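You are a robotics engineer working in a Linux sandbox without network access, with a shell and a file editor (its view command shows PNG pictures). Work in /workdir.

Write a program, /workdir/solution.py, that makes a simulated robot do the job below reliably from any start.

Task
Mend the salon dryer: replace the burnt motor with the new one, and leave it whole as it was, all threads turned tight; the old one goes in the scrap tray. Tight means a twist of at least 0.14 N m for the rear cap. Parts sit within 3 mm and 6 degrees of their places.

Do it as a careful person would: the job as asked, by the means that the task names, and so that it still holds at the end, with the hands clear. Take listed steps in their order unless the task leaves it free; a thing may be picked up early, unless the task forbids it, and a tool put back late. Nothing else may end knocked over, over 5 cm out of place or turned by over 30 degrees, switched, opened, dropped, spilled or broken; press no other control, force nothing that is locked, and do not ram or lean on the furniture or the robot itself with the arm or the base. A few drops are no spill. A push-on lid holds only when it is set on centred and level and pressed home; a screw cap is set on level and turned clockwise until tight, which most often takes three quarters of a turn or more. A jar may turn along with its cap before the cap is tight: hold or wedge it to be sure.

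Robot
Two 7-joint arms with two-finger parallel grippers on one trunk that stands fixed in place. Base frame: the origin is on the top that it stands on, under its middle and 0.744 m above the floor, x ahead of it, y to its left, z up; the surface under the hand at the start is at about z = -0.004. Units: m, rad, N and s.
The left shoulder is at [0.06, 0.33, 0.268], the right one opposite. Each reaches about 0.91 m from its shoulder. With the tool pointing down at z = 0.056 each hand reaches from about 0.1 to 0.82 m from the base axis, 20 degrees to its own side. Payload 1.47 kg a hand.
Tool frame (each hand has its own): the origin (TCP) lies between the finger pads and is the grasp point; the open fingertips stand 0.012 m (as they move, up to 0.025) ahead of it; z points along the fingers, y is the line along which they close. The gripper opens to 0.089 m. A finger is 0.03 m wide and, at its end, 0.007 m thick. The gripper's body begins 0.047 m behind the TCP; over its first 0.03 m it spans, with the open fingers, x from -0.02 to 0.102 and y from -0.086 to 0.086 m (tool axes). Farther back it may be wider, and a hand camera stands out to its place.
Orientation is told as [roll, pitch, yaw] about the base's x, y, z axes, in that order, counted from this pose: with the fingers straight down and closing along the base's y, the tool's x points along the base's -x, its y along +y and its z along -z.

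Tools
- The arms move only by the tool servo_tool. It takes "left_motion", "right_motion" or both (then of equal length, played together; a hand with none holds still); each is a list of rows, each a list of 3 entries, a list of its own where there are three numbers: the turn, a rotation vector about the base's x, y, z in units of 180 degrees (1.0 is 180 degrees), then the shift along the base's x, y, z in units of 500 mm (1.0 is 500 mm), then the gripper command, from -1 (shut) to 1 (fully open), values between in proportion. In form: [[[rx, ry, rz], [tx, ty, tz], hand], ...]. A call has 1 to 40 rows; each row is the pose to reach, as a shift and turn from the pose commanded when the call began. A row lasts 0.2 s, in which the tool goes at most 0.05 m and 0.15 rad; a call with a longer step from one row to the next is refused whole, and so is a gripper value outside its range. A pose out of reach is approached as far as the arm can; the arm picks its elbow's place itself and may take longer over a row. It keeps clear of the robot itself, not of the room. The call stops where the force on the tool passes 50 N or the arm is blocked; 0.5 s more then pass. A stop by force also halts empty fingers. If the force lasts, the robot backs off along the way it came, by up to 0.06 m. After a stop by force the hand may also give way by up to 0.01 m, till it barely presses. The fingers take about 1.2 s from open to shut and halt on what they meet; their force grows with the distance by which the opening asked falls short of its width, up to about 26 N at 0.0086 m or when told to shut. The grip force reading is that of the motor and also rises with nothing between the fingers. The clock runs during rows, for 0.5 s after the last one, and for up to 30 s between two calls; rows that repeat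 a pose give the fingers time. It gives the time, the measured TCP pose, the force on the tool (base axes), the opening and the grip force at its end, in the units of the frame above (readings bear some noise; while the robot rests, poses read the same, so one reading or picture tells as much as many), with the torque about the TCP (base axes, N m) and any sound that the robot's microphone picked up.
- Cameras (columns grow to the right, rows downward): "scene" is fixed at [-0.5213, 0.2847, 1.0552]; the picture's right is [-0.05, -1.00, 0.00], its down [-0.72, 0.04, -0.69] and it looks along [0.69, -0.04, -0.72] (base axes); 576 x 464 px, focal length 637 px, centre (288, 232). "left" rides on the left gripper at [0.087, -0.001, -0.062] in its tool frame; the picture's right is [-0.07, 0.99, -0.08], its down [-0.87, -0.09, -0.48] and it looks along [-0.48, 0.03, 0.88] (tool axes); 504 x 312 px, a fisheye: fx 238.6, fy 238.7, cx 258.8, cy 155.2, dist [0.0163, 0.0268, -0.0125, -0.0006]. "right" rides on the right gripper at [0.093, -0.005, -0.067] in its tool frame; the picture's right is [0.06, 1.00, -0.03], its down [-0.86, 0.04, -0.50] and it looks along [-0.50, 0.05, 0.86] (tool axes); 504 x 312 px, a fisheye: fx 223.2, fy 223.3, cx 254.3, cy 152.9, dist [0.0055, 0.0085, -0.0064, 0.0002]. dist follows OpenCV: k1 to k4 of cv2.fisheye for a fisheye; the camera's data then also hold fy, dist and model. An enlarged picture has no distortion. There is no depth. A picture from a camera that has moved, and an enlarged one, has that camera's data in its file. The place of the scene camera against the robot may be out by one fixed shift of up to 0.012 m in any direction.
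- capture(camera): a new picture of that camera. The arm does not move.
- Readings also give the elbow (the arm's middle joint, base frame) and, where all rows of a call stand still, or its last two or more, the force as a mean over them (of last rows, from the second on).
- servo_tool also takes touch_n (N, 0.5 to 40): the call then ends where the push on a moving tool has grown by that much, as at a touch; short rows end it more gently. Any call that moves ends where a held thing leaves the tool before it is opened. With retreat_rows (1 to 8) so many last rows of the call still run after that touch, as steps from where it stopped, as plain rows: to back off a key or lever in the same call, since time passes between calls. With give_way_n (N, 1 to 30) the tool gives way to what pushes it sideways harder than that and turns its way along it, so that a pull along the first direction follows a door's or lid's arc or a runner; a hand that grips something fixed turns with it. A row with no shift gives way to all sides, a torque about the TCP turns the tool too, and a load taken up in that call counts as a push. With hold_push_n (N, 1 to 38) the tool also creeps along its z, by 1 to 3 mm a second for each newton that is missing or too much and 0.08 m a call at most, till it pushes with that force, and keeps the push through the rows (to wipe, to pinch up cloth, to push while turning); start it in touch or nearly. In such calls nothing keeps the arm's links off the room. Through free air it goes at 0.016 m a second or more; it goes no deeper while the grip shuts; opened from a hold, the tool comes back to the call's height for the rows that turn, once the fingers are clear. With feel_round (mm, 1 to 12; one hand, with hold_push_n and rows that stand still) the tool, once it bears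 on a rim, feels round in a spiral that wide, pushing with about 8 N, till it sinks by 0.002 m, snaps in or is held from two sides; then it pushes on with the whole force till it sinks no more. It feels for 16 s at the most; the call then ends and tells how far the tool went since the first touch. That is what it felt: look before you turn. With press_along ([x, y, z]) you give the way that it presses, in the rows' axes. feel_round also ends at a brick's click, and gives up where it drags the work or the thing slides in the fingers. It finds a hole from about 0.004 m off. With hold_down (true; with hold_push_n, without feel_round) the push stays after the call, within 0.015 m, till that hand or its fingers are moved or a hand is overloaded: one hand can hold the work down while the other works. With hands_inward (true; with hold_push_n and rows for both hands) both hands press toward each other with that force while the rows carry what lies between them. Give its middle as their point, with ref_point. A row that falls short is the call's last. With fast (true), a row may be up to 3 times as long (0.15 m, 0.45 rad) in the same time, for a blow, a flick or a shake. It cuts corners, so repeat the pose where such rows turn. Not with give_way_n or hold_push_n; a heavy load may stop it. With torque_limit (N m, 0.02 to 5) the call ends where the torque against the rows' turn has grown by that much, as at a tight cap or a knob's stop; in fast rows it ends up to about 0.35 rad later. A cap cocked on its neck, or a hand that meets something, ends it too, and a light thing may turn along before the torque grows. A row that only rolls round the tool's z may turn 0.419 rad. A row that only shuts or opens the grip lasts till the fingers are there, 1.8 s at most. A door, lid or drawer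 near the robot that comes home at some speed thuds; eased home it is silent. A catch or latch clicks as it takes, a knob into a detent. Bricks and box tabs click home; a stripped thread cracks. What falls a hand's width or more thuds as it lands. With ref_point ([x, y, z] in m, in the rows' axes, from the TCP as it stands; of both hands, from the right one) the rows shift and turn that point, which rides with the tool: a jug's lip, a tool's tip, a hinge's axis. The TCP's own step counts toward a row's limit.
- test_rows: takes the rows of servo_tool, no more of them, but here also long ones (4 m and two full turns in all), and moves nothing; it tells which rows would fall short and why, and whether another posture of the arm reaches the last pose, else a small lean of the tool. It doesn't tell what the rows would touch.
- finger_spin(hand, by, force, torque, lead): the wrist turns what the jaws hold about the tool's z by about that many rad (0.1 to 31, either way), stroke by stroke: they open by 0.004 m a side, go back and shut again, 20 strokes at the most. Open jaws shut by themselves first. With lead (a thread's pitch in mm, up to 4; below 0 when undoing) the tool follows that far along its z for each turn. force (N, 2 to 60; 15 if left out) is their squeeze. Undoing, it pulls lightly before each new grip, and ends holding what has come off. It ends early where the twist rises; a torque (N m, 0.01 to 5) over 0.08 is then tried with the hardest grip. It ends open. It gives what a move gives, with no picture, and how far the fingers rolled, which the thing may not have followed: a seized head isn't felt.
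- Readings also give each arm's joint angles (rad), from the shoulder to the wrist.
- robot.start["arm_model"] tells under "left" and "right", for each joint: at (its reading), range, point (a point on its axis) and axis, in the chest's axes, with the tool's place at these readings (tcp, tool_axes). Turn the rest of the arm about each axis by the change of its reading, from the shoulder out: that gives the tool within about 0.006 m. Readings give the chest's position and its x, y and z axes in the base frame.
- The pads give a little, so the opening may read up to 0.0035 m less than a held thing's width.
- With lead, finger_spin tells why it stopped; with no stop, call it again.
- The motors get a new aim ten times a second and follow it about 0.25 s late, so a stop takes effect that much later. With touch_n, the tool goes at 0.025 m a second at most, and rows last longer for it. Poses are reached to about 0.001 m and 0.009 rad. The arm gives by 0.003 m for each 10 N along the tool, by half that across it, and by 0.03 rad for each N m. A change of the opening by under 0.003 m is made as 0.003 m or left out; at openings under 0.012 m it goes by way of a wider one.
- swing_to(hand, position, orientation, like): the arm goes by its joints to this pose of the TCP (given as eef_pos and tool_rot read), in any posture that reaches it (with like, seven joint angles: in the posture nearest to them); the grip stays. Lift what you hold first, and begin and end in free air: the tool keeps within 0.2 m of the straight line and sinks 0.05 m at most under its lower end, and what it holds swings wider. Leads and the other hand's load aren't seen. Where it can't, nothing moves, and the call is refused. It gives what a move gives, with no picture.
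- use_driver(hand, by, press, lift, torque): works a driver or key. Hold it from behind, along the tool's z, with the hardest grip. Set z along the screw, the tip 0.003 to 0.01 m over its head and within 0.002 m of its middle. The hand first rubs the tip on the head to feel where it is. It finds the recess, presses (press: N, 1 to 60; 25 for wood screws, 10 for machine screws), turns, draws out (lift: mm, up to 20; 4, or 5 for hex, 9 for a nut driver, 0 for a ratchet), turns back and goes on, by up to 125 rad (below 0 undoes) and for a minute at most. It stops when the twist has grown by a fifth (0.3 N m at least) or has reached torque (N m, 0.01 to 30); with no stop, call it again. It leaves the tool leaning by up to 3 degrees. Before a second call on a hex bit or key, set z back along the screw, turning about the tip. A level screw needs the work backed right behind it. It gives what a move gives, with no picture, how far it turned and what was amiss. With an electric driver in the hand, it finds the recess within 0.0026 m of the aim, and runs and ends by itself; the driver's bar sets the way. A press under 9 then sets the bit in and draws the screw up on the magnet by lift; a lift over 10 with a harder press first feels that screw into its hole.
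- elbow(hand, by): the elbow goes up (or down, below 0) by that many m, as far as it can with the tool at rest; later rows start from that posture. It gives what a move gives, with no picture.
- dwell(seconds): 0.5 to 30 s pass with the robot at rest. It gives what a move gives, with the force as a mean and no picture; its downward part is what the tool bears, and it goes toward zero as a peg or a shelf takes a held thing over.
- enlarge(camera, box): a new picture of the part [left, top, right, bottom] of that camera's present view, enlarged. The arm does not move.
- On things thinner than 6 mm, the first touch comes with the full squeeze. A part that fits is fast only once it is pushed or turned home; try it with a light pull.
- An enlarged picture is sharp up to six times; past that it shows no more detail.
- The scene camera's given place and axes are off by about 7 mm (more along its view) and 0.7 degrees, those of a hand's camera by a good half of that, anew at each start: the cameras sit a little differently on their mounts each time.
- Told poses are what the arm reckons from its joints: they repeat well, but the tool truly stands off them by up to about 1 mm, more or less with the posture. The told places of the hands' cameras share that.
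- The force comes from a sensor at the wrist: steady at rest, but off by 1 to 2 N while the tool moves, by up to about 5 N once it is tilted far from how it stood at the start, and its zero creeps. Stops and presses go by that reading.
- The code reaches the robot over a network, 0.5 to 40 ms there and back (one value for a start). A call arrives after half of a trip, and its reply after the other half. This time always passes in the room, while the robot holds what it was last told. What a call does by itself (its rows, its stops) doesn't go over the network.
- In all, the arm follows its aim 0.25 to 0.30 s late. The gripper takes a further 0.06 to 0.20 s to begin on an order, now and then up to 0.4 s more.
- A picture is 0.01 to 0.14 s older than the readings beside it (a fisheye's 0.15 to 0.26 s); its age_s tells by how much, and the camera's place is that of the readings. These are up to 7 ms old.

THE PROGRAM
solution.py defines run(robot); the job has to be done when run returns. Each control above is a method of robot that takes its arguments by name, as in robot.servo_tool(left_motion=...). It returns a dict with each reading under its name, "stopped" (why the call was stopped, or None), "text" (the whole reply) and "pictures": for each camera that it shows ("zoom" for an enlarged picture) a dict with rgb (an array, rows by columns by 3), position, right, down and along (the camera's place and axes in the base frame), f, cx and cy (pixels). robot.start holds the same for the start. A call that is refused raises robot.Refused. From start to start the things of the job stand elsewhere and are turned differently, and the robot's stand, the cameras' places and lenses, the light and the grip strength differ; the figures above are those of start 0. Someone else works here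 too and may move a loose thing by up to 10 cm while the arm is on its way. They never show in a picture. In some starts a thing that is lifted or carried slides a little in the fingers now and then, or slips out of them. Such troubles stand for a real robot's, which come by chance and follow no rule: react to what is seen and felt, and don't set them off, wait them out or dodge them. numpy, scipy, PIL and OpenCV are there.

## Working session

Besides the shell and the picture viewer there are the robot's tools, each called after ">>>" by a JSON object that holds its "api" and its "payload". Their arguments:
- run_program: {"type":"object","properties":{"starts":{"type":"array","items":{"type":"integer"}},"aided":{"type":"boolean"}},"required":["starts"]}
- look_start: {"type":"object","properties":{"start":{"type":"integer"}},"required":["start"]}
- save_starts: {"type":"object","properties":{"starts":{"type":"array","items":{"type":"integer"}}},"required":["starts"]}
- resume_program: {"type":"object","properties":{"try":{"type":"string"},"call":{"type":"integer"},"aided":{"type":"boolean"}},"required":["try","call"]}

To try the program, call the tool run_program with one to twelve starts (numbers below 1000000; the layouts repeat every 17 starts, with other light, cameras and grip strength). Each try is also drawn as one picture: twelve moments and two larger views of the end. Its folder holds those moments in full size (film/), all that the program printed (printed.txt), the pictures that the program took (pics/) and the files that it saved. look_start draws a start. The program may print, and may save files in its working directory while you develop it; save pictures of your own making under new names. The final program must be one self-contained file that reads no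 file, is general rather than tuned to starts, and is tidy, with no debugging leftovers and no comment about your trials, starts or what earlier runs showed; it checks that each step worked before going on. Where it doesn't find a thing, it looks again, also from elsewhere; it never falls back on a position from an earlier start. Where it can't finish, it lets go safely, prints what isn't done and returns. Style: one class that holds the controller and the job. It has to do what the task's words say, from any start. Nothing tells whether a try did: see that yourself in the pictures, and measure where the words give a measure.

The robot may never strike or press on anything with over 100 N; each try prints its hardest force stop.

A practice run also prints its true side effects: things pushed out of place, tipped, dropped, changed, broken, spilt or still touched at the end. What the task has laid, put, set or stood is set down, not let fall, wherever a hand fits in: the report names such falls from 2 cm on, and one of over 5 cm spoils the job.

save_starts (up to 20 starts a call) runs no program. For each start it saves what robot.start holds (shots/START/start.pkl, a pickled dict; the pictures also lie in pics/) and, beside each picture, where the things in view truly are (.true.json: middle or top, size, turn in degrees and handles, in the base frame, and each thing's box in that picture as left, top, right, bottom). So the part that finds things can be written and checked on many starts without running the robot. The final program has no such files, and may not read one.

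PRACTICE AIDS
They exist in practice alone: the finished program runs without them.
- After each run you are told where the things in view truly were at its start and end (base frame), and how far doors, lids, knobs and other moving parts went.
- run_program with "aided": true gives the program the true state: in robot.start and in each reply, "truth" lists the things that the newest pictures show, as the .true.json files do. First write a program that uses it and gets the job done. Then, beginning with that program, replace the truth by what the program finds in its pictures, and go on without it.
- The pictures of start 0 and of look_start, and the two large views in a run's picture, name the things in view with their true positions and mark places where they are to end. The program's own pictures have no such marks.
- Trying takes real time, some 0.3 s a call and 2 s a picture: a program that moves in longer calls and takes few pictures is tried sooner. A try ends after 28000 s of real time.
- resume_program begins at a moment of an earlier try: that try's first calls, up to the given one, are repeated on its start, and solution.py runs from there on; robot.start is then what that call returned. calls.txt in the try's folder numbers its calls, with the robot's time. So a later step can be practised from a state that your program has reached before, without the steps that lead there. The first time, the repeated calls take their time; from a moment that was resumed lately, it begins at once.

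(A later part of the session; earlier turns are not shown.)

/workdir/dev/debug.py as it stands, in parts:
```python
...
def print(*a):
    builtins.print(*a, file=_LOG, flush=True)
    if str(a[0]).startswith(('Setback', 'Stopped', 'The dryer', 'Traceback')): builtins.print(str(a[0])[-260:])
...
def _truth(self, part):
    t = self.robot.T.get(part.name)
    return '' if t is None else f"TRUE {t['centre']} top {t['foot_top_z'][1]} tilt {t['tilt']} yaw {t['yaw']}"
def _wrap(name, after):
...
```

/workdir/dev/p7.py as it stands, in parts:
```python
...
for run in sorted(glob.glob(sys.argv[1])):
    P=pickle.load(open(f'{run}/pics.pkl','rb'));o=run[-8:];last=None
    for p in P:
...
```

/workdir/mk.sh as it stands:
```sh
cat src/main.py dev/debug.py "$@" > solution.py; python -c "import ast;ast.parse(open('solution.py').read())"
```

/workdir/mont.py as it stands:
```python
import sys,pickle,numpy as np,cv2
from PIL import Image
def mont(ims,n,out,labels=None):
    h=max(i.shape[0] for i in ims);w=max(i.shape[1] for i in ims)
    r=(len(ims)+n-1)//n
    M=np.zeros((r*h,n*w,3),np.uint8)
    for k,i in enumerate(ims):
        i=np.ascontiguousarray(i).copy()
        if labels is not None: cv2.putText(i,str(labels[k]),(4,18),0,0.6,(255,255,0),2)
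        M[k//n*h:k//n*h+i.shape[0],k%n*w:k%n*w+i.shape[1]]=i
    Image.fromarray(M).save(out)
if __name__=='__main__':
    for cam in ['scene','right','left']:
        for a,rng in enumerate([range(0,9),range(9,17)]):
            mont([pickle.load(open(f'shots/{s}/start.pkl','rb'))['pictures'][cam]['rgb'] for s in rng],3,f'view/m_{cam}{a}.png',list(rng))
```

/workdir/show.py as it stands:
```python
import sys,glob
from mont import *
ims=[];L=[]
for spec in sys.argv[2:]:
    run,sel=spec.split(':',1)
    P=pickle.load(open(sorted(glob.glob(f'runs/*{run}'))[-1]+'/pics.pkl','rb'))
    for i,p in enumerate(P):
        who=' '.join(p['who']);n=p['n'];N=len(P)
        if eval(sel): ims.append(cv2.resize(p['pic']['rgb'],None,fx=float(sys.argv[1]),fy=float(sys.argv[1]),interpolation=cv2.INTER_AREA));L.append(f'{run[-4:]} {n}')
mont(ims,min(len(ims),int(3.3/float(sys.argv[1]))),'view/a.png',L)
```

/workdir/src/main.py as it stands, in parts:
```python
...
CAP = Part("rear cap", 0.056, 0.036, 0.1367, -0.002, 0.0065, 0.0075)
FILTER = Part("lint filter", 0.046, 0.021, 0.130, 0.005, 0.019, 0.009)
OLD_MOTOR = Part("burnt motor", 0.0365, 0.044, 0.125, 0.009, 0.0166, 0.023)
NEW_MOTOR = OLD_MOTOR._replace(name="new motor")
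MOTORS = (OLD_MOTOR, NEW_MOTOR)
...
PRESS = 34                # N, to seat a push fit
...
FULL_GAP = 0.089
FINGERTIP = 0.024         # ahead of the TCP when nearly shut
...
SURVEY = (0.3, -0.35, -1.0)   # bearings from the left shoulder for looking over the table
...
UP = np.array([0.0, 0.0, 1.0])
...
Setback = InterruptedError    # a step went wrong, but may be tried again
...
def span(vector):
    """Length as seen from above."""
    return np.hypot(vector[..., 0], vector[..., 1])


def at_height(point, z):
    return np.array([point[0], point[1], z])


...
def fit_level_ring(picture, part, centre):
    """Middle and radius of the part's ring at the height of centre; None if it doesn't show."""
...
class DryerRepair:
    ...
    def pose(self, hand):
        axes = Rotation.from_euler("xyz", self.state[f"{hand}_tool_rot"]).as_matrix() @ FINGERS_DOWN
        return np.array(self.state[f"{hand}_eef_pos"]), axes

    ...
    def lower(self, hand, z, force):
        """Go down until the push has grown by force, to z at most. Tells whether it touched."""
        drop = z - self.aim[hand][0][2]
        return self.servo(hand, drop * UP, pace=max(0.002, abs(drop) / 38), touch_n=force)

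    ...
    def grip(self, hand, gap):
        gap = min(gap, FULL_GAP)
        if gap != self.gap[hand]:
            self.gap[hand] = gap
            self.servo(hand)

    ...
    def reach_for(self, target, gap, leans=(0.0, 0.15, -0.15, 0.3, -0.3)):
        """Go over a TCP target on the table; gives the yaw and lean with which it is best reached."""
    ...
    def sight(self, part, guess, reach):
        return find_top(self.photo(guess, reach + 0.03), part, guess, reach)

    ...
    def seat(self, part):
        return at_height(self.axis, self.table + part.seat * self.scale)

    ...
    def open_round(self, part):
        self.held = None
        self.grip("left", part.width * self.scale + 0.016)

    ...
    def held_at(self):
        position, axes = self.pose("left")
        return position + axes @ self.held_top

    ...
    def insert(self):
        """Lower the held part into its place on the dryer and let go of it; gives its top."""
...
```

>>> {"api": "run_program", "payload": {"starts": [0,1,2,9,13,16,7,14], "aided": true}}

```text
start 0: the program ran to its end; ended at 687 s after 447 calls; force stops 0; side effects: none; picture: runs/028_start0/film.png
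truly, at the start (base frame, m): new motor middle [0.321, 0.059, 0.018], turned -73.0 degrees; lint filter middle [0.247, 0.111, 0.117], turned -133.0 degrees; rear cap middle [0.247, 0.111, 0.116], turned -46.0 degrees; scrap top [0.235, 0.308, 0.0], turned -78.0 degrees; leaflet middle [0.495, 0.006, 0.139], turned -134.0 degrees; salon dryer middle [0.192, 0.053, 0.054], turned -133.0 degrees; scrap tray middle [0.235, 0.308, 0.009], turned -78.0 degrees
truly, at the end (base frame, m): new motor middle [0.247, 0.11, 0.1], turned -24.0 degrees; lint filter middle [0.248, 0.11, 0.118], turned -132.0 degrees; rear cap middle [0.247, 0.111, 0.116], turned -141.0 degrees; burnt motor middle [0.25, 0.312, 0.022], turned 174.0 degrees; scrap top [0.235, 0.308, 0.0], turned -78.0 degrees; salon dryer middle [0.192, 0.053, 0.054], turned -134.0 degrees; leaflet middle [0.495, 0.006, 0.139], turned -134.0 degrees; scrap tray middle [0.235, 0.308, 0.009], turned -78.0 degrees
The dryer is mended.

start 1: the program ran to its end; ended at 684 s after 424 calls; force stops 0; side effects: none; picture: runs/028_start1/film.png
truly, at the start (base frame, m): new motor middle [0.107, 0.205, 0.018], turned 12.0 degrees; lint filter middle [0.313, 0.25, 0.113], turned -86.0 degrees; rear cap middle [0.313, 0.25, 0.112], turned 6.0 degrees; scrap top [0.192, 0.321, 0.001], turned -82.0 degrees; leaflet middle [0.551, 0.165, 0.13], turned -97.0 degrees; salon dryer middle [0.318, 0.174, 0.052], turned -86.0 degrees; scrap tray middle [0.192, 0.321, 0.008], turned -82.0 degrees
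truly, at the end (base frame, m): new motor middle [0.314, 0.251, 0.096], turned -174.0 degrees; lint filter middle [0.314, 0.251, 0.113], turned -86.0 degrees; rear cap middle [0.314, 0.251, 0.111], turned 148.0 degrees; burnt motor middle [0.209, 0.321, 0.022], turned -173.0 degrees; scrap top [0.192, 0.321, 0.001], turned -82.0 degrees; salon dryer middle [0.318, 0.174, 0.052], turned -87.0 degrees; leaflet middle [0.551, 0.165, 0.13], turned -97.0 degrees; scrap tray middle [0.192, 0.321, 0.008], turned -82.0 degrees
Setback: stopped (left hand): the held thing left the tool; the commanded pose is now the measured one
The dryer is mended.

start 2: the program ran to its end; ended at 658 s after 375 calls; force stops 0; side effects: none; picture: runs/028_start2/film.png
truly, at the start (base frame, m): new motor middle [0.233, 0.208, 0.02], turned -109.0 degrees; lint filter middle [0.322, 0.18, 0.12], turned -94.0 degrees; rear cap middle [0.322, 0.18, 0.118], turned -94.0 degrees; scrap top [0.24, 0.345, 0.001], turned -43.0 degrees; salon dryer middle [0.317, 0.099, 0.055], turned -94.0 degrees; leaflet middle [0.56, 0.102, 0.133], turned -102.0 degrees; scrap tray middle [0.24, 0.345, 0.011], turned -43.0 degrees
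truly, at the end (base frame, m): new motor middle [0.323, 0.18, 0.102], turned 145.0 degrees; lint filter middle [0.323, 0.179, 0.12], turned -93.0 degrees; rear cap middle [0.323, 0.18, 0.118], turned 72.0 degrees; burnt motor middle [0.249, 0.357, 0.024], turned -168.0 degrees; scrap top [0.24, 0.345, 0.001], turned -43.0 degrees; salon dryer middle [0.317, 0.099, 0.055], turned -94.0 degrees; leaflet middle [0.56, 0.102, 0.133], turned -102.0 degrees; scrap tray middle [0.24, 0.345, 0.011], turned -43.0 degrees
The dryer is mended.

start 9: the program ran to its end; ended at 790 s after 499 calls; force stops 0; side effects: none; picture: runs/028_start9/film.png
truly, at the start (base frame, m): new motor middle [0.115, -0.006, 0.019], turned -85.0 degrees; lint filter middle [0.313, 0.145, 0.12], turned -96.0 degrees; rear cap middle [0.313, 0.145, 0.118], turned -96.0 degrees; scrap top [0.295, 0.278, 0.001], turned -126.0 degrees; salon dryer middle [0.304, 0.064, 0.055], turned -96.0 degrees; leaflet middle [0.574, 0.199, 0.126], turned -113.0 degrees; scrap tray middle [0.295, 0.278, 0.009], turned -126.0 degrees
truly, at the end (base frame, m): new motor middle [0.313, 0.145, 0.102], turned 58.0 degrees; lint filter middle [0.313, 0.145, 0.12], turned -97.0 degrees; rear cap middle [0.313, 0.145, 0.118], turned 100.0 degrees; burnt motor middle [0.299, 0.272, 0.023], turned 152.0 degrees; scrap top [0.295, 0.278, 0.001], turned -126.0 degrees; salon dryer middle [0.304, 0.065, 0.055], turned -97.0 degrees; scrap tray middle [0.295, 0.278, 0.009], turned -126.0 degrees; leaflet middle [0.574, 0.199, 0.126], turned -113.0 degrees
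Setback: stopped in row 5 (left hand): the held thing left the tool; the commanded pose is now the measured one
Setback: stopped in row 5 (left hand): the held thing left the tool; the commanded pose is now the measured one
Setback: the left hand fell short
Setback: stopped (left hand): the held thing left the tool; the commanded pose is now the measured one
The dryer is mended.

start 13: the program ran to its end; ended at 356 s after 267 calls; force stops 0; side effects: none; picture: runs/028_start13/film.png
truly, at the start (base frame, m): new motor middle [0.015, 0.188, 0.014], turned 25.0 degrees; lint filter middle [0.324, 0.128, 0.108], turned -136.0 degrees; rear cap middle [0.324, 0.128, 0.108], turned 32.0 degrees; scrap top [0.378, 0.291, -0.003], turned -133.0 degrees; leaflet middle [0.465, 0.025, 0.123], turned -140.0 degrees; salon dryer middle [0.27, 0.075, 0.048], turned -136.0 degrees; scrap tray middle [0.378, 0.291, 0.006], turned -133.0 degrees
truly, at the end (base frame, m): new motor middle [0.015, 0.188, 0.014], turned 25.0 degrees; lint filter middle [0.296, 0.396, 0.003], turned 170.0 degrees; rear cap middle [0.531, 0.292, 0.01], turned 33.0 degrees; burnt motor middle [0.384, 0.29, 0.018], turned 170.0 degrees; scrap top [0.378, 0.291, -0.003], turned -133.0 degrees; salon dryer middle [0.27, 0.076, 0.048], turned -136.0 degrees; leaflet middle [0.465, 0.025, 0.123], turned -140.0 degrees
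Stopped: the new motor is not to be seen standing on the table. Not done: fit the new motor; fit the lint filter; screw the rear cap tight.

start 16: the program ran to its end; ended at 344 s after 267 calls; force stops 0; side effects: none; picture: runs/028_start16/film.png
truly, at the start (base frame, m): new motor middle [0.012, 0.199, 0.021], turned -126.0 degrees; lint filter middle [0.234, 0.199, 0.119], turned -88.0 degrees; rear cap middle [0.234, 0.199, 0.119], turned 88.0 degrees; scrap top [0.275, 0.366, 0.002], turned -84.0 degrees; leaflet middle [0.533, 0.109, 0.126], turned -91.0 degrees; salon dryer middle [0.237, 0.12, 0.056], turned -88.0 degrees; scrap tray middle [0.275, 0.366, 0.011], turned -84.0 degrees
truly, at the end (base frame, m): new motor middle [0.012, 0.199, 0.021], turned -126.0 degrees; lint filter middle [0.38, 0.484, 0.009], turned -123.0 degrees; rear cap middle [0.419, 0.388, 0.017], turned 102.0 degrees; burnt motor middle [0.284, 0.366, 0.025], turned -174.0 degrees; scrap top [0.275, 0.366, 0.002], turned -84.0 degrees; salon dryer middle [0.238, 0.12, 0.056], turned -88.0 degrees
Stopped: the new motor is not to be seen standing on the table. Not done: fit the new motor; fit the lint filter; screw the rear cap tight.

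start 7: the program ran to its end; ended at 972 s after 582 calls; force stops 0; side effects: none; picture: runs/028_start7/film.png
truly, at the start (base frame, m): new motor middle [0.327, 0.182, 0.016], turned 70.0 degrees; lint filter middle [0.291, 0.073, 0.117], turned -132.0 degrees; rear cap middle [0.291, 0.073, 0.116], turned 36.0 degrees; scrap top [0.442, 0.25, -0.002], turned -133.0 degrees; leaflet middle [0.507, -0.036, 0.13], turned -139.0 degrees; scrap tray middle [0.442, 0.25, 0.006], turned -133.0 degrees; salon dryer middle [0.237, 0.013, 0.052], turned -132.0 degrees
truly, at the end (base frame, m): new motor middle [0.292, 0.074, 0.099], turned -176.0 degrees; lint filter middle [0.292, 0.073, 0.117], turned 137.0 degrees; rear cap middle [0.295, 0.276, 0.012], turned 39.0 degrees; burnt motor middle [0.445, 0.255, 0.02], turned 168.0 degrees; scrap top [0.442, 0.25, -0.002], turned -133.0 degrees; salon dryer middle [0.237, 0.014, 0.052], turned -132.0 degrees; leaflet middle [0.507, -0.036, 0.13], turned -139.0 degrees; scrap tray middle [0.442, 0.25, 0.006], turned -133.0 degrees
Setback: the left hand fell short
Setback: the burnt motor does not part from the lint filter
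Setback: the burnt motor does not part from the lint filter
Setback: the burnt motor does not part from the lint filter
Setback: the burnt motor does not part from the lint filter
Stopped: the burnt motor does not part from the lint filter. Not done: fit the lint filter; screw the rear cap tight.

start 14: the program ran to its end; ended at 1168 s after 707 calls; force stops 1, the hardest at 50 N; side effects: none; picture: runs/028_start14/film.png
truly, at the start (base frame, m): new motor middle [0.353, -0.027, 0.018], turned 27.0 degrees; lint filter middle [0.248, 0.055, 0.113], turned -135.0 degrees; rear cap middle [0.248, 0.055, 0.112], turned 21.0 degrees; scrap top [0.314, 0.257, 0.001], turned -168.0 degrees; leaflet middle [0.457, -0.119, 0.121], turned -133.0 degrees; scrap tray middle [0.314, 0.257, 0.01], turned -168.0 degrees; salon dryer middle [0.194, 0.001, 0.052], turned -135.0 degrees
truly, at the end (base frame, m): new motor middle [0.248, 0.056, 0.096], turned 159.0 degrees; lint filter middle [0.248, 0.055, 0.113], turned -135.0 degrees; rear cap middle [0.367, 0.128, 0.014], turned 11.0 degrees; burnt motor middle [0.315, 0.256, 0.022], turned 164.0 degrees; scrap top [0.314, 0.257, 0.001], turned -168.0 degrees; salon dryer middle [0.194, 0.002, 0.052], turned -135.0 degrees; leaflet middle [0.457, -0.119, 0.121], turned -133.0 degrees; scrap tray middle [0.314, 0.257, 0.01], turned -168.0 degrees
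Setback: stopped in row 21 (left hand): the force on the tool passed its limit at 50 N (the readings are from after the stop); the commanded pose is now the measured one
Setback: the burnt motor does not part from the lint filter
Setback: the burnt motor does not part from the lint filter
Setback: the burnt motor does not part from the lint filter
Setback: the burnt motor does not part from the lint filter
Stopped: the burnt motor does not part from the lint filter. Not done: fit the lint filter; screw the rear cap tight.
```

```bash
cd /workdir && for s in 0 1 2 9 7 14; do echo == $s; grep -h -E "LATCH|PRESSED" runs/028_start$s/log.txt | cut -c1-150|head -7; grep -h -B2 -A1 -m3 -E "^Setback: (stop|the left)" runs/028_start$s/log.txt | cut -c1-190; done
```

```text
== 0
PRESSED new motor 0.0003
PRESSED lint filter 0.0007
LATCH  0.4:0.3 1.8:0.1 2.2:-2.1 3.5:-1.9 4.6:-1.9 4.8:-2.2 6.5:-2.2
PRESSED lint filter 0.001
LATCH  0.0:0.1 0.2:-2.1 1.5:-2.0 1.9:-2.2 3.2:-2.1 3.2:-2.1 4.4:-2.2
PRESSED lint filter 0.0008
== 1
PRESSED new motor 0.0004
PRESSED lint filter 0.0012
LATCH  0.7:-0.1 0.8:-0.1 1.8:-0.1 2.7:-1.6 3.4:-1.3 4.1:-1.4 4.7:-1.2
PRESSED lint filter 0.001
LATCH  0.4:-0.2 1.1:-0.1 1.8:-1.4 2.7:-1.2 3.3:-1.4 4.4:-1.5 5.2:-1.0
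PRESSED lint filter 0.0006
PICKED new motor [0.0037 0.     0.012 ] 0.3 [ 0.0007  0.0005 -0.0002] 0.01578002088222314 [0.1258 0.1515 0.2059] TRUE [0.125, 0.153, 0.182] top 0.203 tilt 0 yaw 11.0
  215 321.5 l swing<go_over<look_down_on p[140.8 147.9 216.4] r[0.002, -0.274, 2.169] F[0.1, -0.4, 0.1] Tz-0.01 g0.0 heard: thud stopped (left hand): the held thing left the tool; the comman
Setback: stopped (left hand): the held thing left the tool; the commanded pose is now the measured one
  216 322.6 l grip<recover<<module> p[140.5 147.8 216.6] r[0.002, -0.274, 2.168] F[0.2, -0.6, 0.4] Tz-0.01 g0.016
== 2
PRESSED new motor 0.001
PRESSED lint filter 0.0015
LATCH  -0.1:-0.3 0.3:-2.1 1.5:-1.9 2.0:-2.2 2.7:-2.3 4.2:-2.2 4.2:-2.0
PRESSED lint filter 0.0013
LATCH  1.6:0.1 2.0:-1.8 3.0:-1.8 3.6:-1.8 4.0:-2.0 5.4:-2.3 6.1:-1.8
PRESSED lint filter 0.0016
== 9
PRESSED new motor 0.001
PRESSED lint filter 0.0015
LATCH  0.0:0.7 0.3:-1.1 1.9:-1.5 2.4:-1.3 2.7:-1.5 4.3:-1.7 4.7:-1.7
PRESSED lint filter 0.0015
LATCH  0.4:-2.3 2.3:-1.8 2.7:-1.7 3.5:-1.7 4.6:-2.0 5.2:-2.1 6.2:-1.8
PRESSED lint filter 0.0014
  167 295.6 l grip<squeeze<grasp p[115.6  -6.2  51.8] r[0.0, 0.0, 1.74] F[-0.3, 0.2, 0.3] Tz0.0 g0.0377
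  170 298.4 l rise<pick_up<set_in p[115.5  -6.4 217.6] r[0.0, 0.0, 1.74] F[-0.1, -0.2, 0.1] Tz0.0 g0.0053 heard: thud stopped in row 5 (left hand): the held thing left the tool; the commande
Setback: stopped in row 5 (left hand): the held thing left the tool; the commanded pose is now the measured one
  171 299.6 l grip<recover<<module> p[115.6  -6.5 217.6] r[0.0, 0.0, 1.74] F[0.0, 0.1, 0.2] Tz0.0 g0.0209
--
  201 329.2 l grip<squeeze<grasp p[82.7 -7.7 51.2] r[0.0, -0.002, 2.438] F[-0.5, -0.3, 0.6] Tz0.01 g0.0372
  204 331.7 l rise<pick_up<set_in p[ 83.3  -7.8 200.3] r[0.003, -0.001, 2.438] F[-0.2, 0.1, 0.3] Tz0.01 g0.0079 stopped in row 5 (left hand): the held thing left the tool; the commanded pose
Setback: stopped in row 5 (left hand): the held thing left the tool; the commanded pose is now the measured one
  205 332.8 l grip<recover<<module> p[ 83.3  -8.  200.5] r[0.005, -0.001, 2.438] F[-0.4, -0.3, 0.3] Tz0.01 g0.0245
--
   open new motor TRUE [0.073, -0.013, 0.019] top 0.042 tilt 0 yaw -101.0
  231 359.5 l move_clear<grasp<pick_up p[ 74.  -14.   73.2] r[0.002, -0.002, 2.442] F[-0.2, 0.2, 0.5] Tz0.0 g0.0533 left hand out of reach, approached as far as the arm can: row 2 (row 2: th
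Setback: the left hand fell short
  232 360.6 l grip<recover<<module> p[ 74.  -14.   73.2] r[0.002, -0.002, 2.442] F[-0.3, 0.2, 0.5] Tz0.0 g0.0691
== 7
PRESSED new motor -0.0001
  213 360.9 l grip<press_home<push_in p[291.4  72.4 187.8] r[0.002, 0.002, -2.288] F[0.2, -0.2, -0.3] Tz-0.02 g0.0324
  214 367.2 l lower<press_home<push_in p[294.5  69.4 150.1] r[0.004, -0.005, -2.286] F[-3.4, 5.7, 27.6] Tz0.0 g0.0396
Setback: the left hand fell short
  215 369.9 l grip<recover<<module> p[295.   69.2 151.7] r[0.002, -0.001, -2.287] F[0.1, -0.3, -0.3] Tz-0.01 g0.0561
== 14
PRESSED new motor 0.0001
PRESSED lint filter 0.0001
LATCH  1.2:0.2 1.7:-1.7 3.2:-1.9 3.6:-1.7 4.5:-1.7 5.0:-1.9 5.8:-1.9
PRESSED lint filter 0.0003
LATCH  0.0:-2.6 0.1:-6.2 0.2:-5.8 5.4:1.5 5.2:2.5 5.2:0.5 5.5:-1.8
  332 547.9 l grip<press_home<_latch p[248.4  54.8 184. ] r[0.0, 0.002, -2.358] F[0.5, -0.3, 0.1] Tz-0.01 g0.0297
  333 552.5 l lower<press_home<_latch p[248.4  54.3 148.3] r[0.0, 0.002, -2.358] F[0.4, -0.2, 0.5] Tz0.01 g0.0297 stops so far: 1, the hardest at 50 N stopped in row 21 (left hand): the forc
Setback: stopped in row 21 (left hand): the force on the tool passed its limit at 50 N (the readings are from after the stop); the commanded pose is now the measured one
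  334 553.7 l grip<recover<<module> p[248.4  54.3 148.2] r[0.0, 0.002, -2.358] F[0.1, -0.3, 0.1] Tz0.01 g0.0456 stops so far: 1, the hardest at 50 N
```

```bash
cd /workdir && for s in 0 1 2 9 13 16 7 14; do echo == $s; python - $s <<'E'
import sys,re
L=open(f'runs/028_start{sys.argv[1]}/log.txt').read().split('\n')
for i,l in enumerate(L):
    if 'rock_off' in l and 'squeeze' in L[i-1]:
        o=''
        for m in L[i-1:i+5]:
            p=re.search(r'p\[(.*?)\]',m).group(1).split();F=re.search(r'F\[(.*?)\]',m).group(1)
            o+=f' {p[2]}:[{F}]'
        print(l.split()[0],o)
E
done
```

```text
== 0
90  133.4:[0.4, 0.4, 0.2] 133.4:[0.4, -0.3, -2.7] 133.4:[0.7, -0.6, -5.3] 136.3:[-0.1, 0.7, -3.0] 136.5:[-0.8, -0.3, 2.8] 135.9:[0.3, 0.7, 0.0]
== 1
91  128.7:[0.4, -0.3, 0.1] 129.:[0.4, -0.5, -1.7] 130.2:[0.1, -0.3, -1.6] 131.7:[0.0, -0.3, -1.7] 131.:[-0.6, 0.5, 2.0] 130.9:[0.6, -0.6, 0.2]
== 2
91  135.7:[0.2, -0.2, 0.1] 135.7:[1.0, -0.7, -2.8] 135.8:[2.0, -2.2, -7.6] 135.8:[3.0, -2.9, -10.3] 141.2:[0.1, -0.5, -1.8] 137.7:[1.5, -0.1, 1.4]
== 9
90  136.1:[0.5, 0.1, 0.4] 136.1:[1.1, -0.4, -3.1] 136.2:[1.3, -0.7, -5.9] 140.2:[0.3, 0.0, -2.7] 138.9:[1.5, 0.4, 1.5] 137.7:[-1.4, 0.3, -1.1]
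== 13
90  123.2:[-0.1, 0.8, 0.0] 123.2:[0.6, 0.3, -3.3] 124.8:[-1.0, 0.9, -3.5] 127.1:[0.2, 0.8, -2.7] 127.1:[-1.6, 1.1, 2.2] 126.7:[0.5, -0.3, -0.6]
== 16
90  135.1:[0.3, 0.4, 0.1] 135.1:[0.5, -0.2, -2.6] 137.1:[-0.6, 0.4, -2.6] 138.5:[-0.4, 0.2, -2.7] 138.4:[-0.4, 0.7, 2.9] 138.2:[-0.5, 0.6, 0.6]
== 7
90  132.4:[0.1, 0.0, -0.1] 132.4:[0.4, 0.0, -2.8] 135.4:[0.0, 0.3, -1.3] 134.8:[0.2, 0.1, 1.1] 135.1:[0.2, -0.1, -0.7] 136.1:[-0.1, 0.3, -0.2]
231  132.1:[-0.2, 0.3, -0.2] 132.5:[-0.4, 0.7, -1.4] 134.9:[0.1, 0.1, -1.6] 134.4:[-0.1, 0.4, 0.1] 135.4:[-0.1, 0.9, -0.1] 136.2:[0.2, -0.1, -1.1]
322  132.6:[-0.3, 0.3, -0.2] 133.1:[-0.2, 0.5, -1.7] 135.2:[-0.1, 0.2, -1.8] 135.1:[0.2, -0.3, 1.1] 135.1:[-0.3, 0.2, -1.4] 136.9:[-0.5, 0.2, -0.5]
413  132.5:[-0.1, 0.1, 0.1] 132.5:[0.7, -0.7, -2.8] 135.4:[-0.8, 0.7, -1.8] 135.1:[-0.3, 0.9, 1.2] 135.2:[0.0, -0.1, -0.5] 136.1:[-0.3, 0.9, -0.4]
504  131.9:[-0.2, 0.4, 0.1] 132.:[0.6, 2.2, -4.3] 135.5:[-0.2, 0.4, -1.7] 134.8:[0.1, 0.7, 0.5] 135.2:[-0.3, 0.4, -0.4] 136.4:[0.2, 0.4, -0.7]
== 14
90  128.3:[-0.2, -0.2, 0.0] 128.3:[0.3, -0.7, -2.8] 130.9:[0.2, -0.3, -1.9] 130.9:[-0.3, 0.4, 1.7] 131.1:[-0.5, -0.1, -2.1] 132.1:[0.3, -0.6, -0.7]
350  128.2:[0.3, -0.3, 0.3] 128.5:[0.4, -0.6, -1.9] 130.5:[0.4, -0.1, -1.9] 131.2:[0.6, -0.2, 0.6] 130.8:[0.7, 0.1, 0.0] 132.3:[1.0, -0.1, -1.2]
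442  128.7:[0.5, -0.2, 0.3] 128.9:[0.7, -0.4, -1.8] 130.3:[0.1, 0.3, -1.9] 132.7:[0.4, -0.1, -1.8] 132.3:[0.1, 1.3, 2.4] 132.:[0.6, -0.6, 0.1]
535  128.6:[0.4, -0.4, 0.1] 129.6:[0.1, 0.1, -2.0] 131.4:[0.2, -0.4, -2.0] 131.5:[0.3, 0.6, 2.0] 132.:[0.7, -0.3, 0.0] 133.:[1.1, -0.3, 0.3]
627  129.2:[0.8, -0.6, 0.3] 129.2:[1.2, -1.3, -2.7] 129.5:[1.7, -1.9, -7.5] 133.8:[1.5, -2.0, 2.4] 131.:[1.9, -1.1, 2.4] 130.1:[2.1, 0.0, -0.2]
```

```bash
cd /workdir && python show.py 0.8 "028_start13:'search_part' in who and i<N-18" | head; ls view | head -50
```

```text
a.png
b.png
m_left0.png
m_left1.png
m_right0.png
m_right1.png
m_scene0.png
m_scene1.png
```

View /workdir/view/a.png

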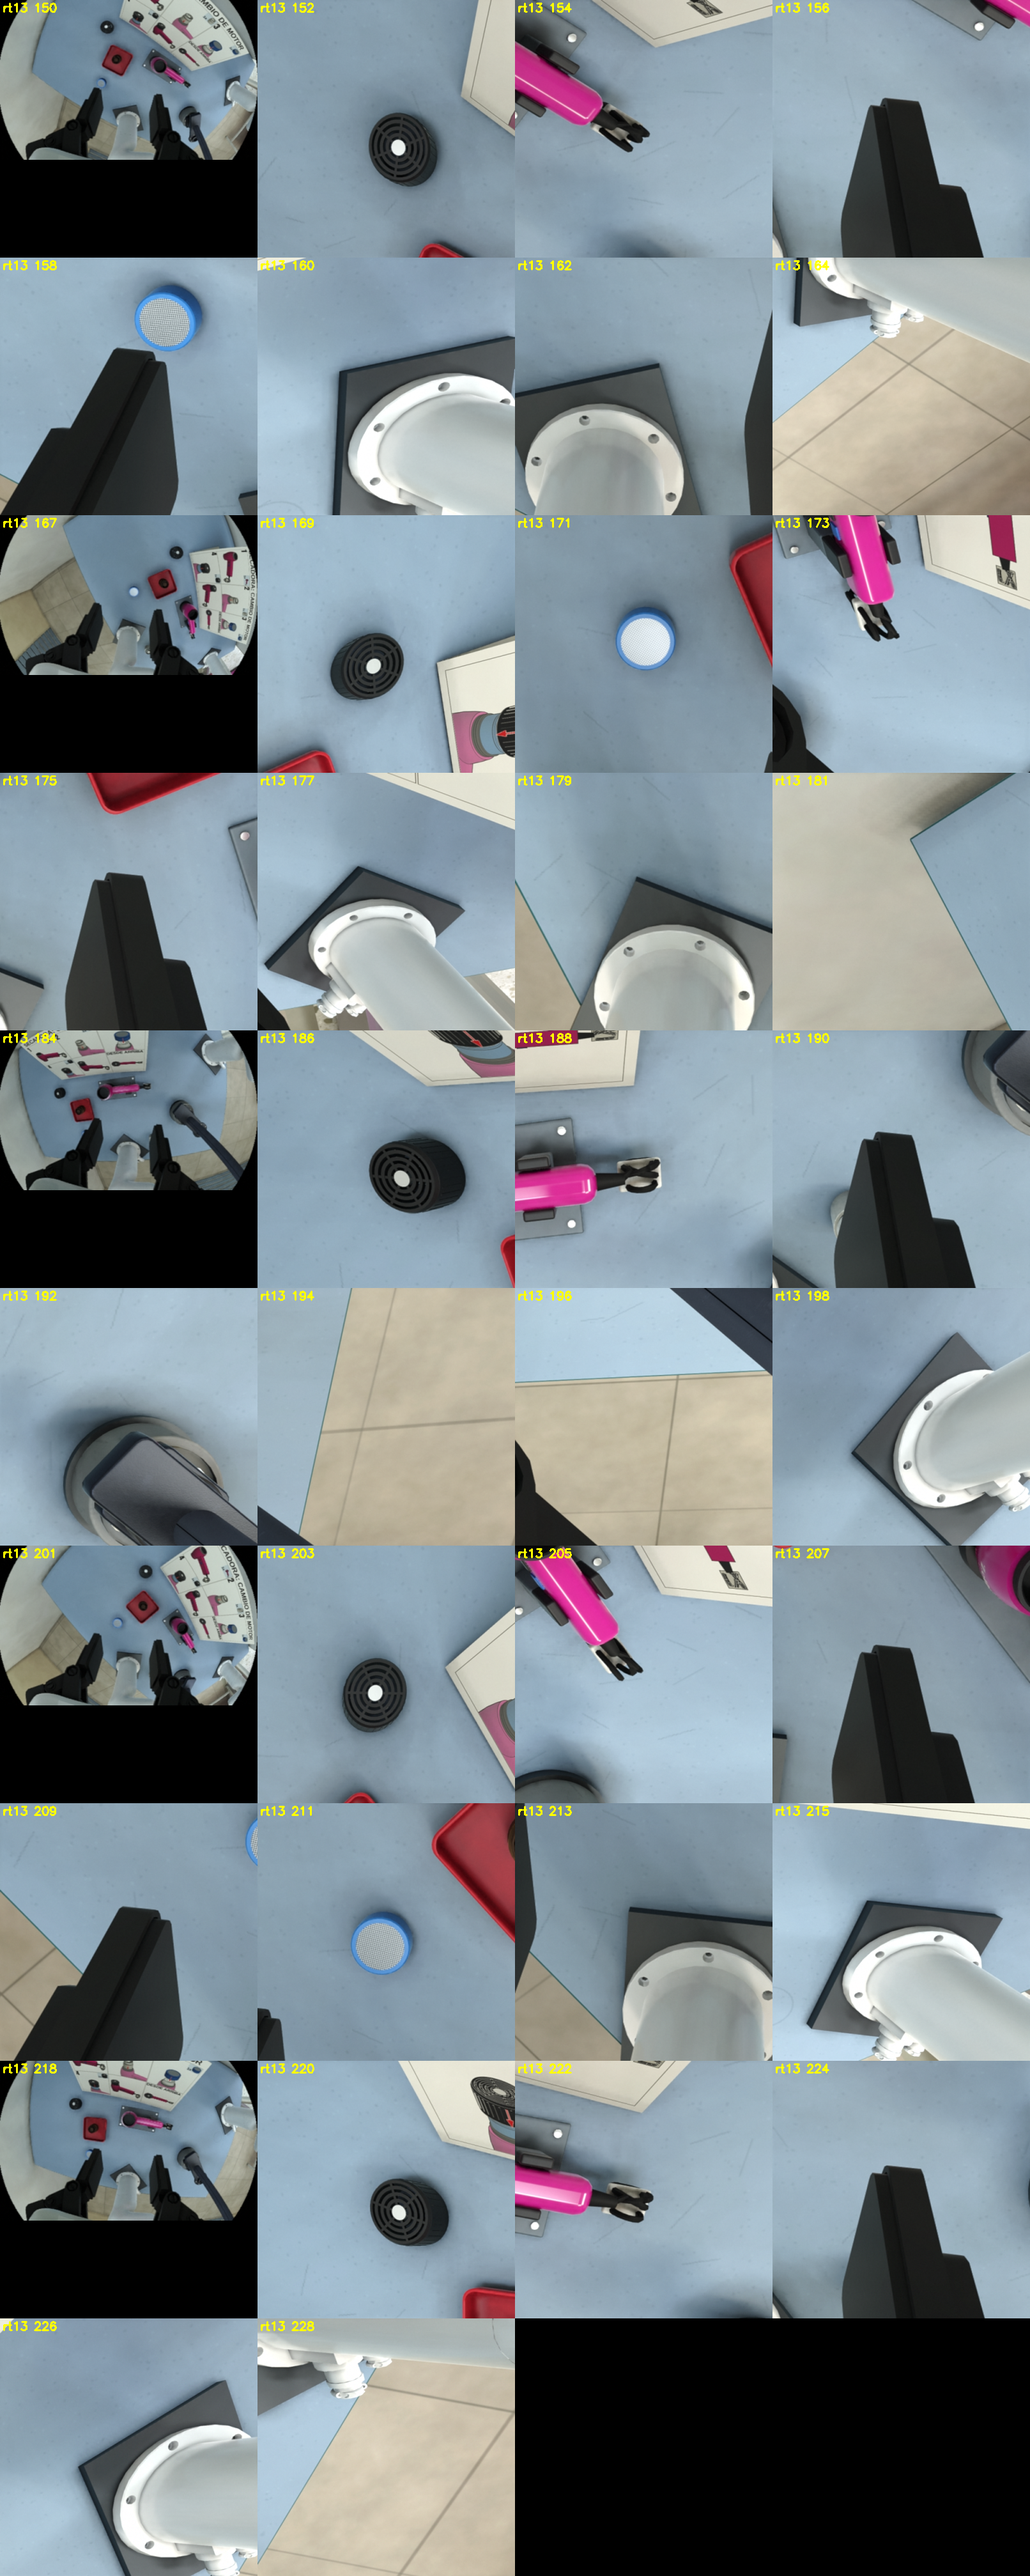

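```bash
cd /workdir && grep -h -A25 -m3 -E "^Setback: (stop)" runs/028_start1/log.txt runs/028_start9/log.txt | grep -E "SIGHT.*-> \[" | cut -c1-170; grep -h -B12 -A3 -m1 -E "^Setback: the left hand fell" runs/028_start9/log.txt | cut -c1-260; grep -h -E "PICKED|INHAND" runs/028_start{1,9}/log.txt | cut -c1-200; ls runs/0[01]*_start0/pics | head -30 | tr '\n' ' '
```

```text
SIGHT new motor [0.107  0.2029 0.0401] -> [0.1222 0.1146 0.0401] TRUE [0.122, 0.115, 0.018] top 0.039 tilt 0 yaw 17.0
SIGHT new motor [0.1222 0.1146 0.0401] -> [0.1222 0.1144 0.0401] TRUE [0.122, 0.115, 0.018] top 0.039 tilt 0 yaw 17.0
SIGHT new motor [0.1222 0.1144 0.0401] -> [0.122  0.1142 0.0401] TRUE [0.122, 0.115, 0.018] top 0.039 tilt 0 yaw 17.0
SIGHT dryer's neck [0.3137 0.2501 0.1034] -> [0.314  0.2508 0.1034] 
SIGHT new motor [ 0.1155 -0.0062  0.0423] -> [ 0.0835 -0.0081  0.0423] TRUE [0.083, -0.007, 0.019] top 0.042 tilt 0 yaw -93.0
SIGHT new motor [ 0.0835 -0.0081  0.0423] -> [ 0.0835 -0.0077  0.0423] TRUE [0.083, -0.007, 0.019] top 0.042 tilt 0 yaw -93.0
SIGHT new motor [ 0.083  -0.0078  0.0423] -> [ 0.0742 -0.0138  0.0423] TRUE [0.073, -0.013, 0.019] top 0.042 tilt 0 yaw -101.0
SIGHT new motor [ 0.0742 -0.0138  0.0423] -> [ 0.0737 -0.0139  0.0423] TRUE [0.073, -0.013, 0.019] top 0.042 tilt 0 yaw -101.0
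   TEST left hand would fall short: row 2 (row 2: the arm would meet the robot's body; short by 0.024 m and 0.0 rad; no clear posture reaches the last pose from here)
  220 345.5 l swing<go_over<reach_for p[ 83.   -8.1 217.5] r[0.003, 0.0, 2.239] F[-0.4, -0.1, 0.6] Tz0.0 g0.0533
   TEST left hand would fall short: row 2 (row 2: the arm would meet the robot's body; short by 0.024 m and 0.0 rad; no clear posture reaches the last pose from here)
  222 347.7 l swing<go_over<reach_for p[ 82.9  -8.2 217.3] r[0.002, 0.0, 0.836] F[-0.4, 0.0, 0.6] Tz0.0 g0.0533
   TEST left hand would fall short: row 2 (row 2: the arm would meet the robot's body; short by 0.024 m and 0.0 rad; no clear posture reaches the last pose from here)
  224 350.2 l swing<go_over<reach_for p[ 82.9  -8.1 217.3] r[0.002, 0.0, 2.444] F[-0.2, -0.2, 0.3] Tz0.01 g0.0533
REACH [ 0.083  -0.0078  0.0513] [0.8 0. ]
SIGHT new motor [ 0.083  -0.0078  0.0423] -> [ 0.0742 -0.0138  0.0423] TRUE [0.073, -0.013, 0.019] top 0.042 tilt 0 yaw -101.0
  228 356.9 l move_clear<pick_up<set_in p[ 74.2 -14.   92.3] r[0.002, -0.002, 2.442] F[-0.5, -0.2, 0.5] Tz0.01 g0.0533
SIGHT new motor [ 0.0742 -0.0138  0.0423] -> [ 0.0737 -0.0139  0.0423] TRUE [0.073, -0.013, 0.019] top 0.042 tilt 0 yaw -101.0
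   open new motor TRUE [0.073, -0.013, 0.019] top 0.042 tilt 0 yaw -101.0
  231 359.5 l move_clear<grasp<pick_up p[ 74.  -14.   73.2] r[0.002, -0.002, 2.442] F[-0.2, 0.2, 0.5] Tz0.0 g0.0533 left hand out of reach, approached as far as the arm can: row 2 (row 2: the arm would meet the robot's body; short by 0.022 m and 0.0 rad)
Setback: the left hand fell short
  232 360.6 l grip<recover<<module> p[ 74.  -14.   73.2] r[0.002, -0.002, 2.442] F[-0.3, 0.2, 0.5] Tz0.0 g0.0691
  233 361.9 l rise<recover<<module> p[ 73.8 -13.7 217.3] r[0.004, 0.0, 2.442] F[-0.4, 0.0, 0.1] Tz0.01 g0.0691
  234 363.1 l grip<open_round<pick_up p[ 73.9 -13.9 217.4] r[0.004, 0.0, 2.442] F[-0.3, 0.1, 0.3] Tz0.0 g0.0533
PICKED new motor [0.0037 0.     0.012 ] 0.3 [ 0.0007  0.0005 -0.0002] 0.01578002088222314 [0.1258 0.1515 0.2059] TRUE [0.125, 0.153, 0.182] top 0.203 tilt 0 yaw 11.0
PICKED new motor [0.0007 0.     0.0088] 0.0 [ 0.0003 -0.0001 -0.    ] 0.016011776615904406 [0.1221 0.1144 0.2083] TRUE [0.122, 0.116, 0.186] top 0.208 tilt 0 yaw 18.0
INHAND new motor [0.0007 0.     0.0088] 0.0 [0.3137 0.2516 0.2089] TRUE [0.313, 0.251, 0.187] top 0.208 tilt 0 yaw -174.0
PICKED lint filter [0.0001 0.     0.0055] 0.0 [0.0003 0.0001 0.    ] 0.018149080713132315 [0.4196 0.4204 0.2128] TRUE [0.419, 0.42, 0.202] top 0.212 tilt 0 yaw -167.0
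INHAND lint filter [0.0001 0.     0.0055] 0.0 [0.3151 0.2499 0.2121] TRUE [0.315, 0.25, 0.202] top 0.212 tilt 0 yaw -86.0
PICKED rear cap [ 0.0005  0.     -0.0018] 0.0 [0.0001 0.0001 0.    ] 0.006260019563657393 [0.3282 0.3812 0.219 ] TRUE [0.327, 0.381, 0.201] top 0.218 tilt 0 yaw 25.0
INHAND rear cap [ 0.0005  0.     -0.0018] 0.0 [0.3136 0.2511 0.2196] TRUE [0.313, 0.251, 0.202] top 0.219 tilt 0 yaw 86.0
PICKED new motor [-0.0003  0.      0.0095] 0.0 [-0.0001  0.0003 -0.    ] 0.01692787125091441 [ 0.0735 -0.0139  0.2078] TRUE [0.073, -0.014, 0.185] top 0.208 tilt 0 yaw -101.0
PICKED new motor [-0.0005  0.      0.0095] 0.0 [-0.0005  0.0002  0.    ] 0.017112893548133595 [ 0.1294 -0.0315  0.2084] TRUE [0.129, -0.031, 0.186] top 0.208 tilt 0 yaw -107.0
INHAND new motor [-0.0005  0.      0.0095] 0.0 [0.3128 0.144  0.2083] TRUE [0.312, 0.143, 0.186] top 0.208 tilt 0 yaw 59.0
PICKED lint filter [ 0.0004 -0.      0.0046] 0.0 [-0.0001  0.0001  0.    ] 0.019284107490093263 [0.3516 0.416  0.2124] TRUE [0.351, 0.416, 0.201] top 0.212 tilt 0 yaw -178.0
INHAND lint filter [ 0.0004 -0.      0.0046] 0.0 [0.3133 0.1441 0.213 ] TRUE [0.313, 0.144, 0.202] top 0.212 tilt 0 yaw -96.0
PICKED rear cap [ 0.0001  0.     -0.0022] 0.0 [ 0.0001 -0.     -0.    ] 0.006565344903555454 [0.4306 0.3523 0.2201] TRUE [0.43, 0.352, 0.198] top 0.217 tilt 1 yaw -77.0
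INHAND rear cap [-0.0003  0.      0.001 ] 0.0 [0.3132 0.1443 0.2162] TRUE [0.313, 0.145, 0.197] top 0.216 tilt 1 yaw 7.0
runs/015_start0/pics: 000_left.json 000_left.png 000_right.json 000_right.png 000_scene.json 000_scene.png 004_right.json 004_right.png 007_left.json 007_left.png 008_zoom.json 008_zoom.png 009_zoom.json 009_zoom.png 011_left.json 011_left.png 012_zoom.json 012_zoom.png 013_zoom.json 013_zoom.png 015_left.json 015_left.png 016_zoom.json 016_zoom.png 017_zoom.json 017_zoom.png 021_left.json 021_left.png 022_zoom.json 
```

```bash
cd /workdir && python - <<'E'
import cv2,numpy as np,glob,pickle,sys
sys.path.insert(0,'src')
from main import *
P=pickle.load(open('runs/028_start2/pics.pkl','rb'))
a=cv2.imread('shots/2/pics/'+[f.split('/')[-1] for f in glob.glob('shots/2/pics/*scene.png')][0])
print(sorted(glob.glob('runs/028_start2/film/*')))
b=cv2.imread(sorted(glob.glob('runs/028_start2/film/*'))[-1])
print(a.shape,b.shape)
cv2.imwrite('view/a.png',cv2.resize(a[40:330,240:540],None,fx=2.5,fy=2.5,interpolation=cv2.INTER_CUBIC))
E
```

```text
['runs/028_start2/film/00_0s.png', 'runs/028_start2/film/01_25s.png', 'runs/028_start2/film/02_48s.png', 'runs/028_start2/film/03_96s.png', 'runs/028_start2/film/04_123s.png', 'runs/028_start2/film/05_163s.png', 'runs/028_start2/film/06_203s.png', 'runs/028_start2/film/07_254s.png', 'runs/028_start2/film/08_320s.png', 'runs/028_start2/film/09_453s.png', 'runs/028_start2/film/10_557s.png', 'runs/028_start2/film/11_658s.png']
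(464, 576, 3) (400, 640, 3)
```

View /workdir/view/a.png

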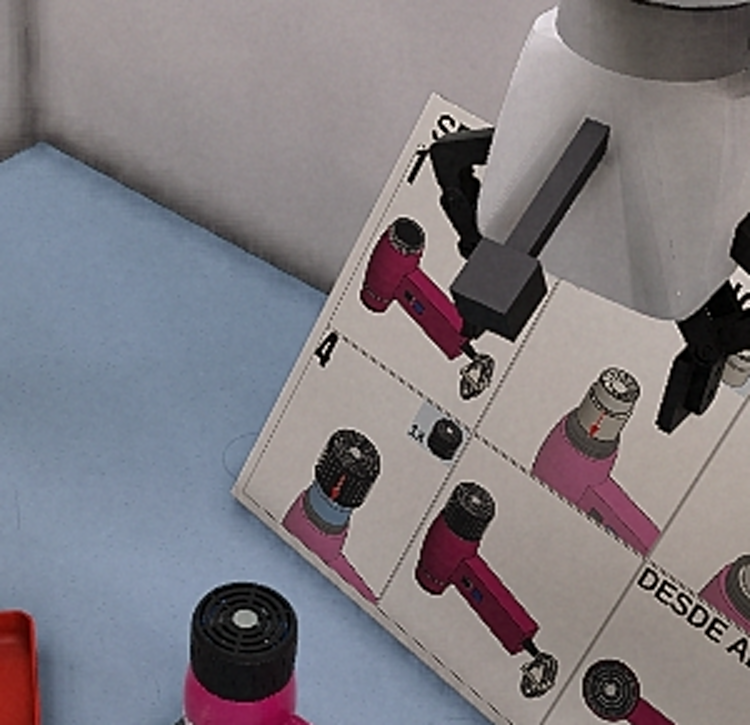

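```bash
cd /workdir && cat > dev/ed.py <<'E'
class Ed:
    def __init__(s,f='/workdir/src/main.py'): s.f=f;s.s=open(f).read()
    def rep(s,a,b,n=1):
        assert s.s.count(a)==n,(a,s.s.count(a)); s.s=s.s.replace(a,b)
    def between(s,a,b,new):
        i=s.s.index(a);j=s.s.index(b,i); s.s=s.s[:i]+new+s.s[j:]
    def save(s): open(s.f,'w').write(s.s)
E
python - <<'E'
import sys;sys.path.insert(0,'dev')
from ed import Ed
e=Ed();rep=e.rep;between=e.between
rep('''PRESS = 34                # N, to seat a push fit
''','')
between('''        if not self.lower("left", seat[2] + FINGERTIP - 0.016, PRESS)''','    def screw_down','''        for force in (16, 26):
            if not self.lower("left", seat[2] + FINGERTIP - 0.011, force):
                raise Setback(f"the {part.name} is not felt in its place")
            if self.pose("left")[0][2] - FINGERTIP < seat[2] + 0.0023:
                return
        raise Setback(f"the {part.name} does not go home")

''')
rep('''        for azimuths in (SURVEY, (0.9, 0.0, -0.7, -1.15)):
''','''        for gap, azimuths in ((FULL_GAP, SURVEY), (0.0, (0.9, 0.0, -0.7, -1.15))):
            self.grip("left", gap)      # the fingers hide other places when shut
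''')
rep('''        top = near = self.places.pop(part, None)
        self.open_round(part)
''','''        top = near = self.places.pop(part, None)
''')
rep('''            yaw, lean = self.reach_for(guess + part.grip * UP, self.gap["left"])
''','''            self.open_round(part)
            yaw, lean = self.reach_for(guess + part.grip * UP, self.gap["left"])
''')
rep("span(top - guess) > 0.012:","span(top - guess) > 0.005:")
rep('''            if self.sight(OLD_MOTOR, self.seat(OLD_MOTOR) + 0.008 * UP, 0.015) is not None:''','''            if any(self.sight(motor, self.seat(motor) + 0.008 * UP, 0.015) is not None for motor in MOTORS):''')
rep("the burnt motor does not part","the motor does not part")
rep('''                        self.lower("left", self.table, 4)
''','''                        self.lower("left", self.table, 4)
        elif self.held:
            self.places[self.held] = at_height(self.held_at(), self.table + self.held.height * self.scale)
''')
e.save()
E
sh mk.sh; cat > dev/p6.py <<'E'
import sys,pickle,glob,collections;sys.path.insert(0,'src')
from main import *
np.set_printoptions(precision=2,suppress=True,linewidth=200)
S=collections.defaultdict(list)
for run in sorted(glob.glob(sys.argv[1])):
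    P=pickle.load(open(f'{run}/pics.pkl','rb'))
    for p in P:
        if not p['args'] or not ('pick_up' in p['who'] or 'look_down_on' in p['who']) or 'search_part' in p['who']: continue
        g=p['args'][0]
        for part in (NEW_MOTOR,FILTER,CAP):
            t=p['T'].get(part.name)
            if t is None or span(np.array(t['centre'])-g)>0.005 or abs(t['foot_top_z'][1]-g[2])>0.003: continue
            pos,ax=p['pose']
            r=fit_level_ring(p['pic'],part,g)
            h=pos[2]-g[2]
            if r: S[part.name,'grip' if h<0.03 else 'hover' if h<0.06 else 'down' if 'look_down_on' in p['who'] else 'travel'].append([*((r[0]-t['centre'])*[1,1,0]@ax*1000)[:2],(g[2]-t['foot_top_z'][1])*1000,r[1]*1000/p['scale']])
for k in sorted(S): print(k,len(S[k]),np.mean(S[k],0),np.std(S[k],0))
E
python dev/p6.py 'runs/028_*'; for s in 0 1 2 9 7 14; do echo $s $(grep -c "lower<insert" runs/028_start$s/log.txt) $(grep -c "^PICKED" runs/028_start$s/log.txt) $(grep "roll<tighten" runs/028_start$s/log.txt | grep -o "Tz[-0-9.]*" | tr -d 'Tz' | tr '\n' ' '); done
```

```text
('lint filter', 'down') 13 [-0.24  0.2  -0.39 19.01] [0.36 0.31 0.63 0.12]
('lint filter', 'grip') 5 [ 0.2   0.17  0.56 18.83] [0.61 0.42 0.48 0.15]
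('lint filter', 'hover') 6 [ 0.31  0.05  0.5  18.87] [0.46 0.5  0.45 0.11]
('lint filter', 'travel') 6 [ 0.76 -0.1   0.5  19.06] [0.53 0.82 0.45 0.1 ]
('new motor', 'down') 12 [-0.28  0.47  0.43 16.7 ] [0.3  0.36 0.74 0.14]
('new motor', 'grip') 9 [ 0.85  0.25  0.35 16.65] [0.87 0.29 0.54 0.2 ]
('new motor', 'hover') 11 [ 0.7   0.21  0.43 16.73] [0.65 0.37 0.43 0.12]
('new motor', 'travel') 11 [ 0.66 -0.19  0.49 16.59] [0.89 0.58 0.45 0.14]
('rear cap', 'grip') 4 [-0.05  0.41  0.21  6.47] [0.54 0.24 0.19 0.06]
('rear cap', 'hover') 4 [0.22 0.41 0.21 6.47] [0.27 0.35 0.19 0.04]
('rear cap', 'travel') 4 [ 0.8  -0.04  0.21  6.89] [0.19 0.51 0.19 0.12]
0 7 3 0.05 0.2 0.19 0.19 0.21 0.19 0.22 0.23 0.23 0.22 0.23 0.25 0.21 0.26 0.22 0.23 0.27 0.47
1 3 4 0.05 0.2 0.21 0.19 0.2 0.23 0.23 0.25 0.25 0.26 0.24 0.26 0.26 0.25 0.26 0.24 0.47
2 3 3 0.14 0.18 0.17 0.2 0.2 0.22 0.21 0.23 0.2 0.23 0.23 0.22 0.23 0.21 0.43
9 3 4 0.12 0.16 0.18 0.16 0.18 0.16 0.2 0.2 0.22 0.21 0.23 0.24 0.21 0.25 0.23 0.26 0.22 0.25 0.24 0.29 0.36
7 2 2
14 2 2
```

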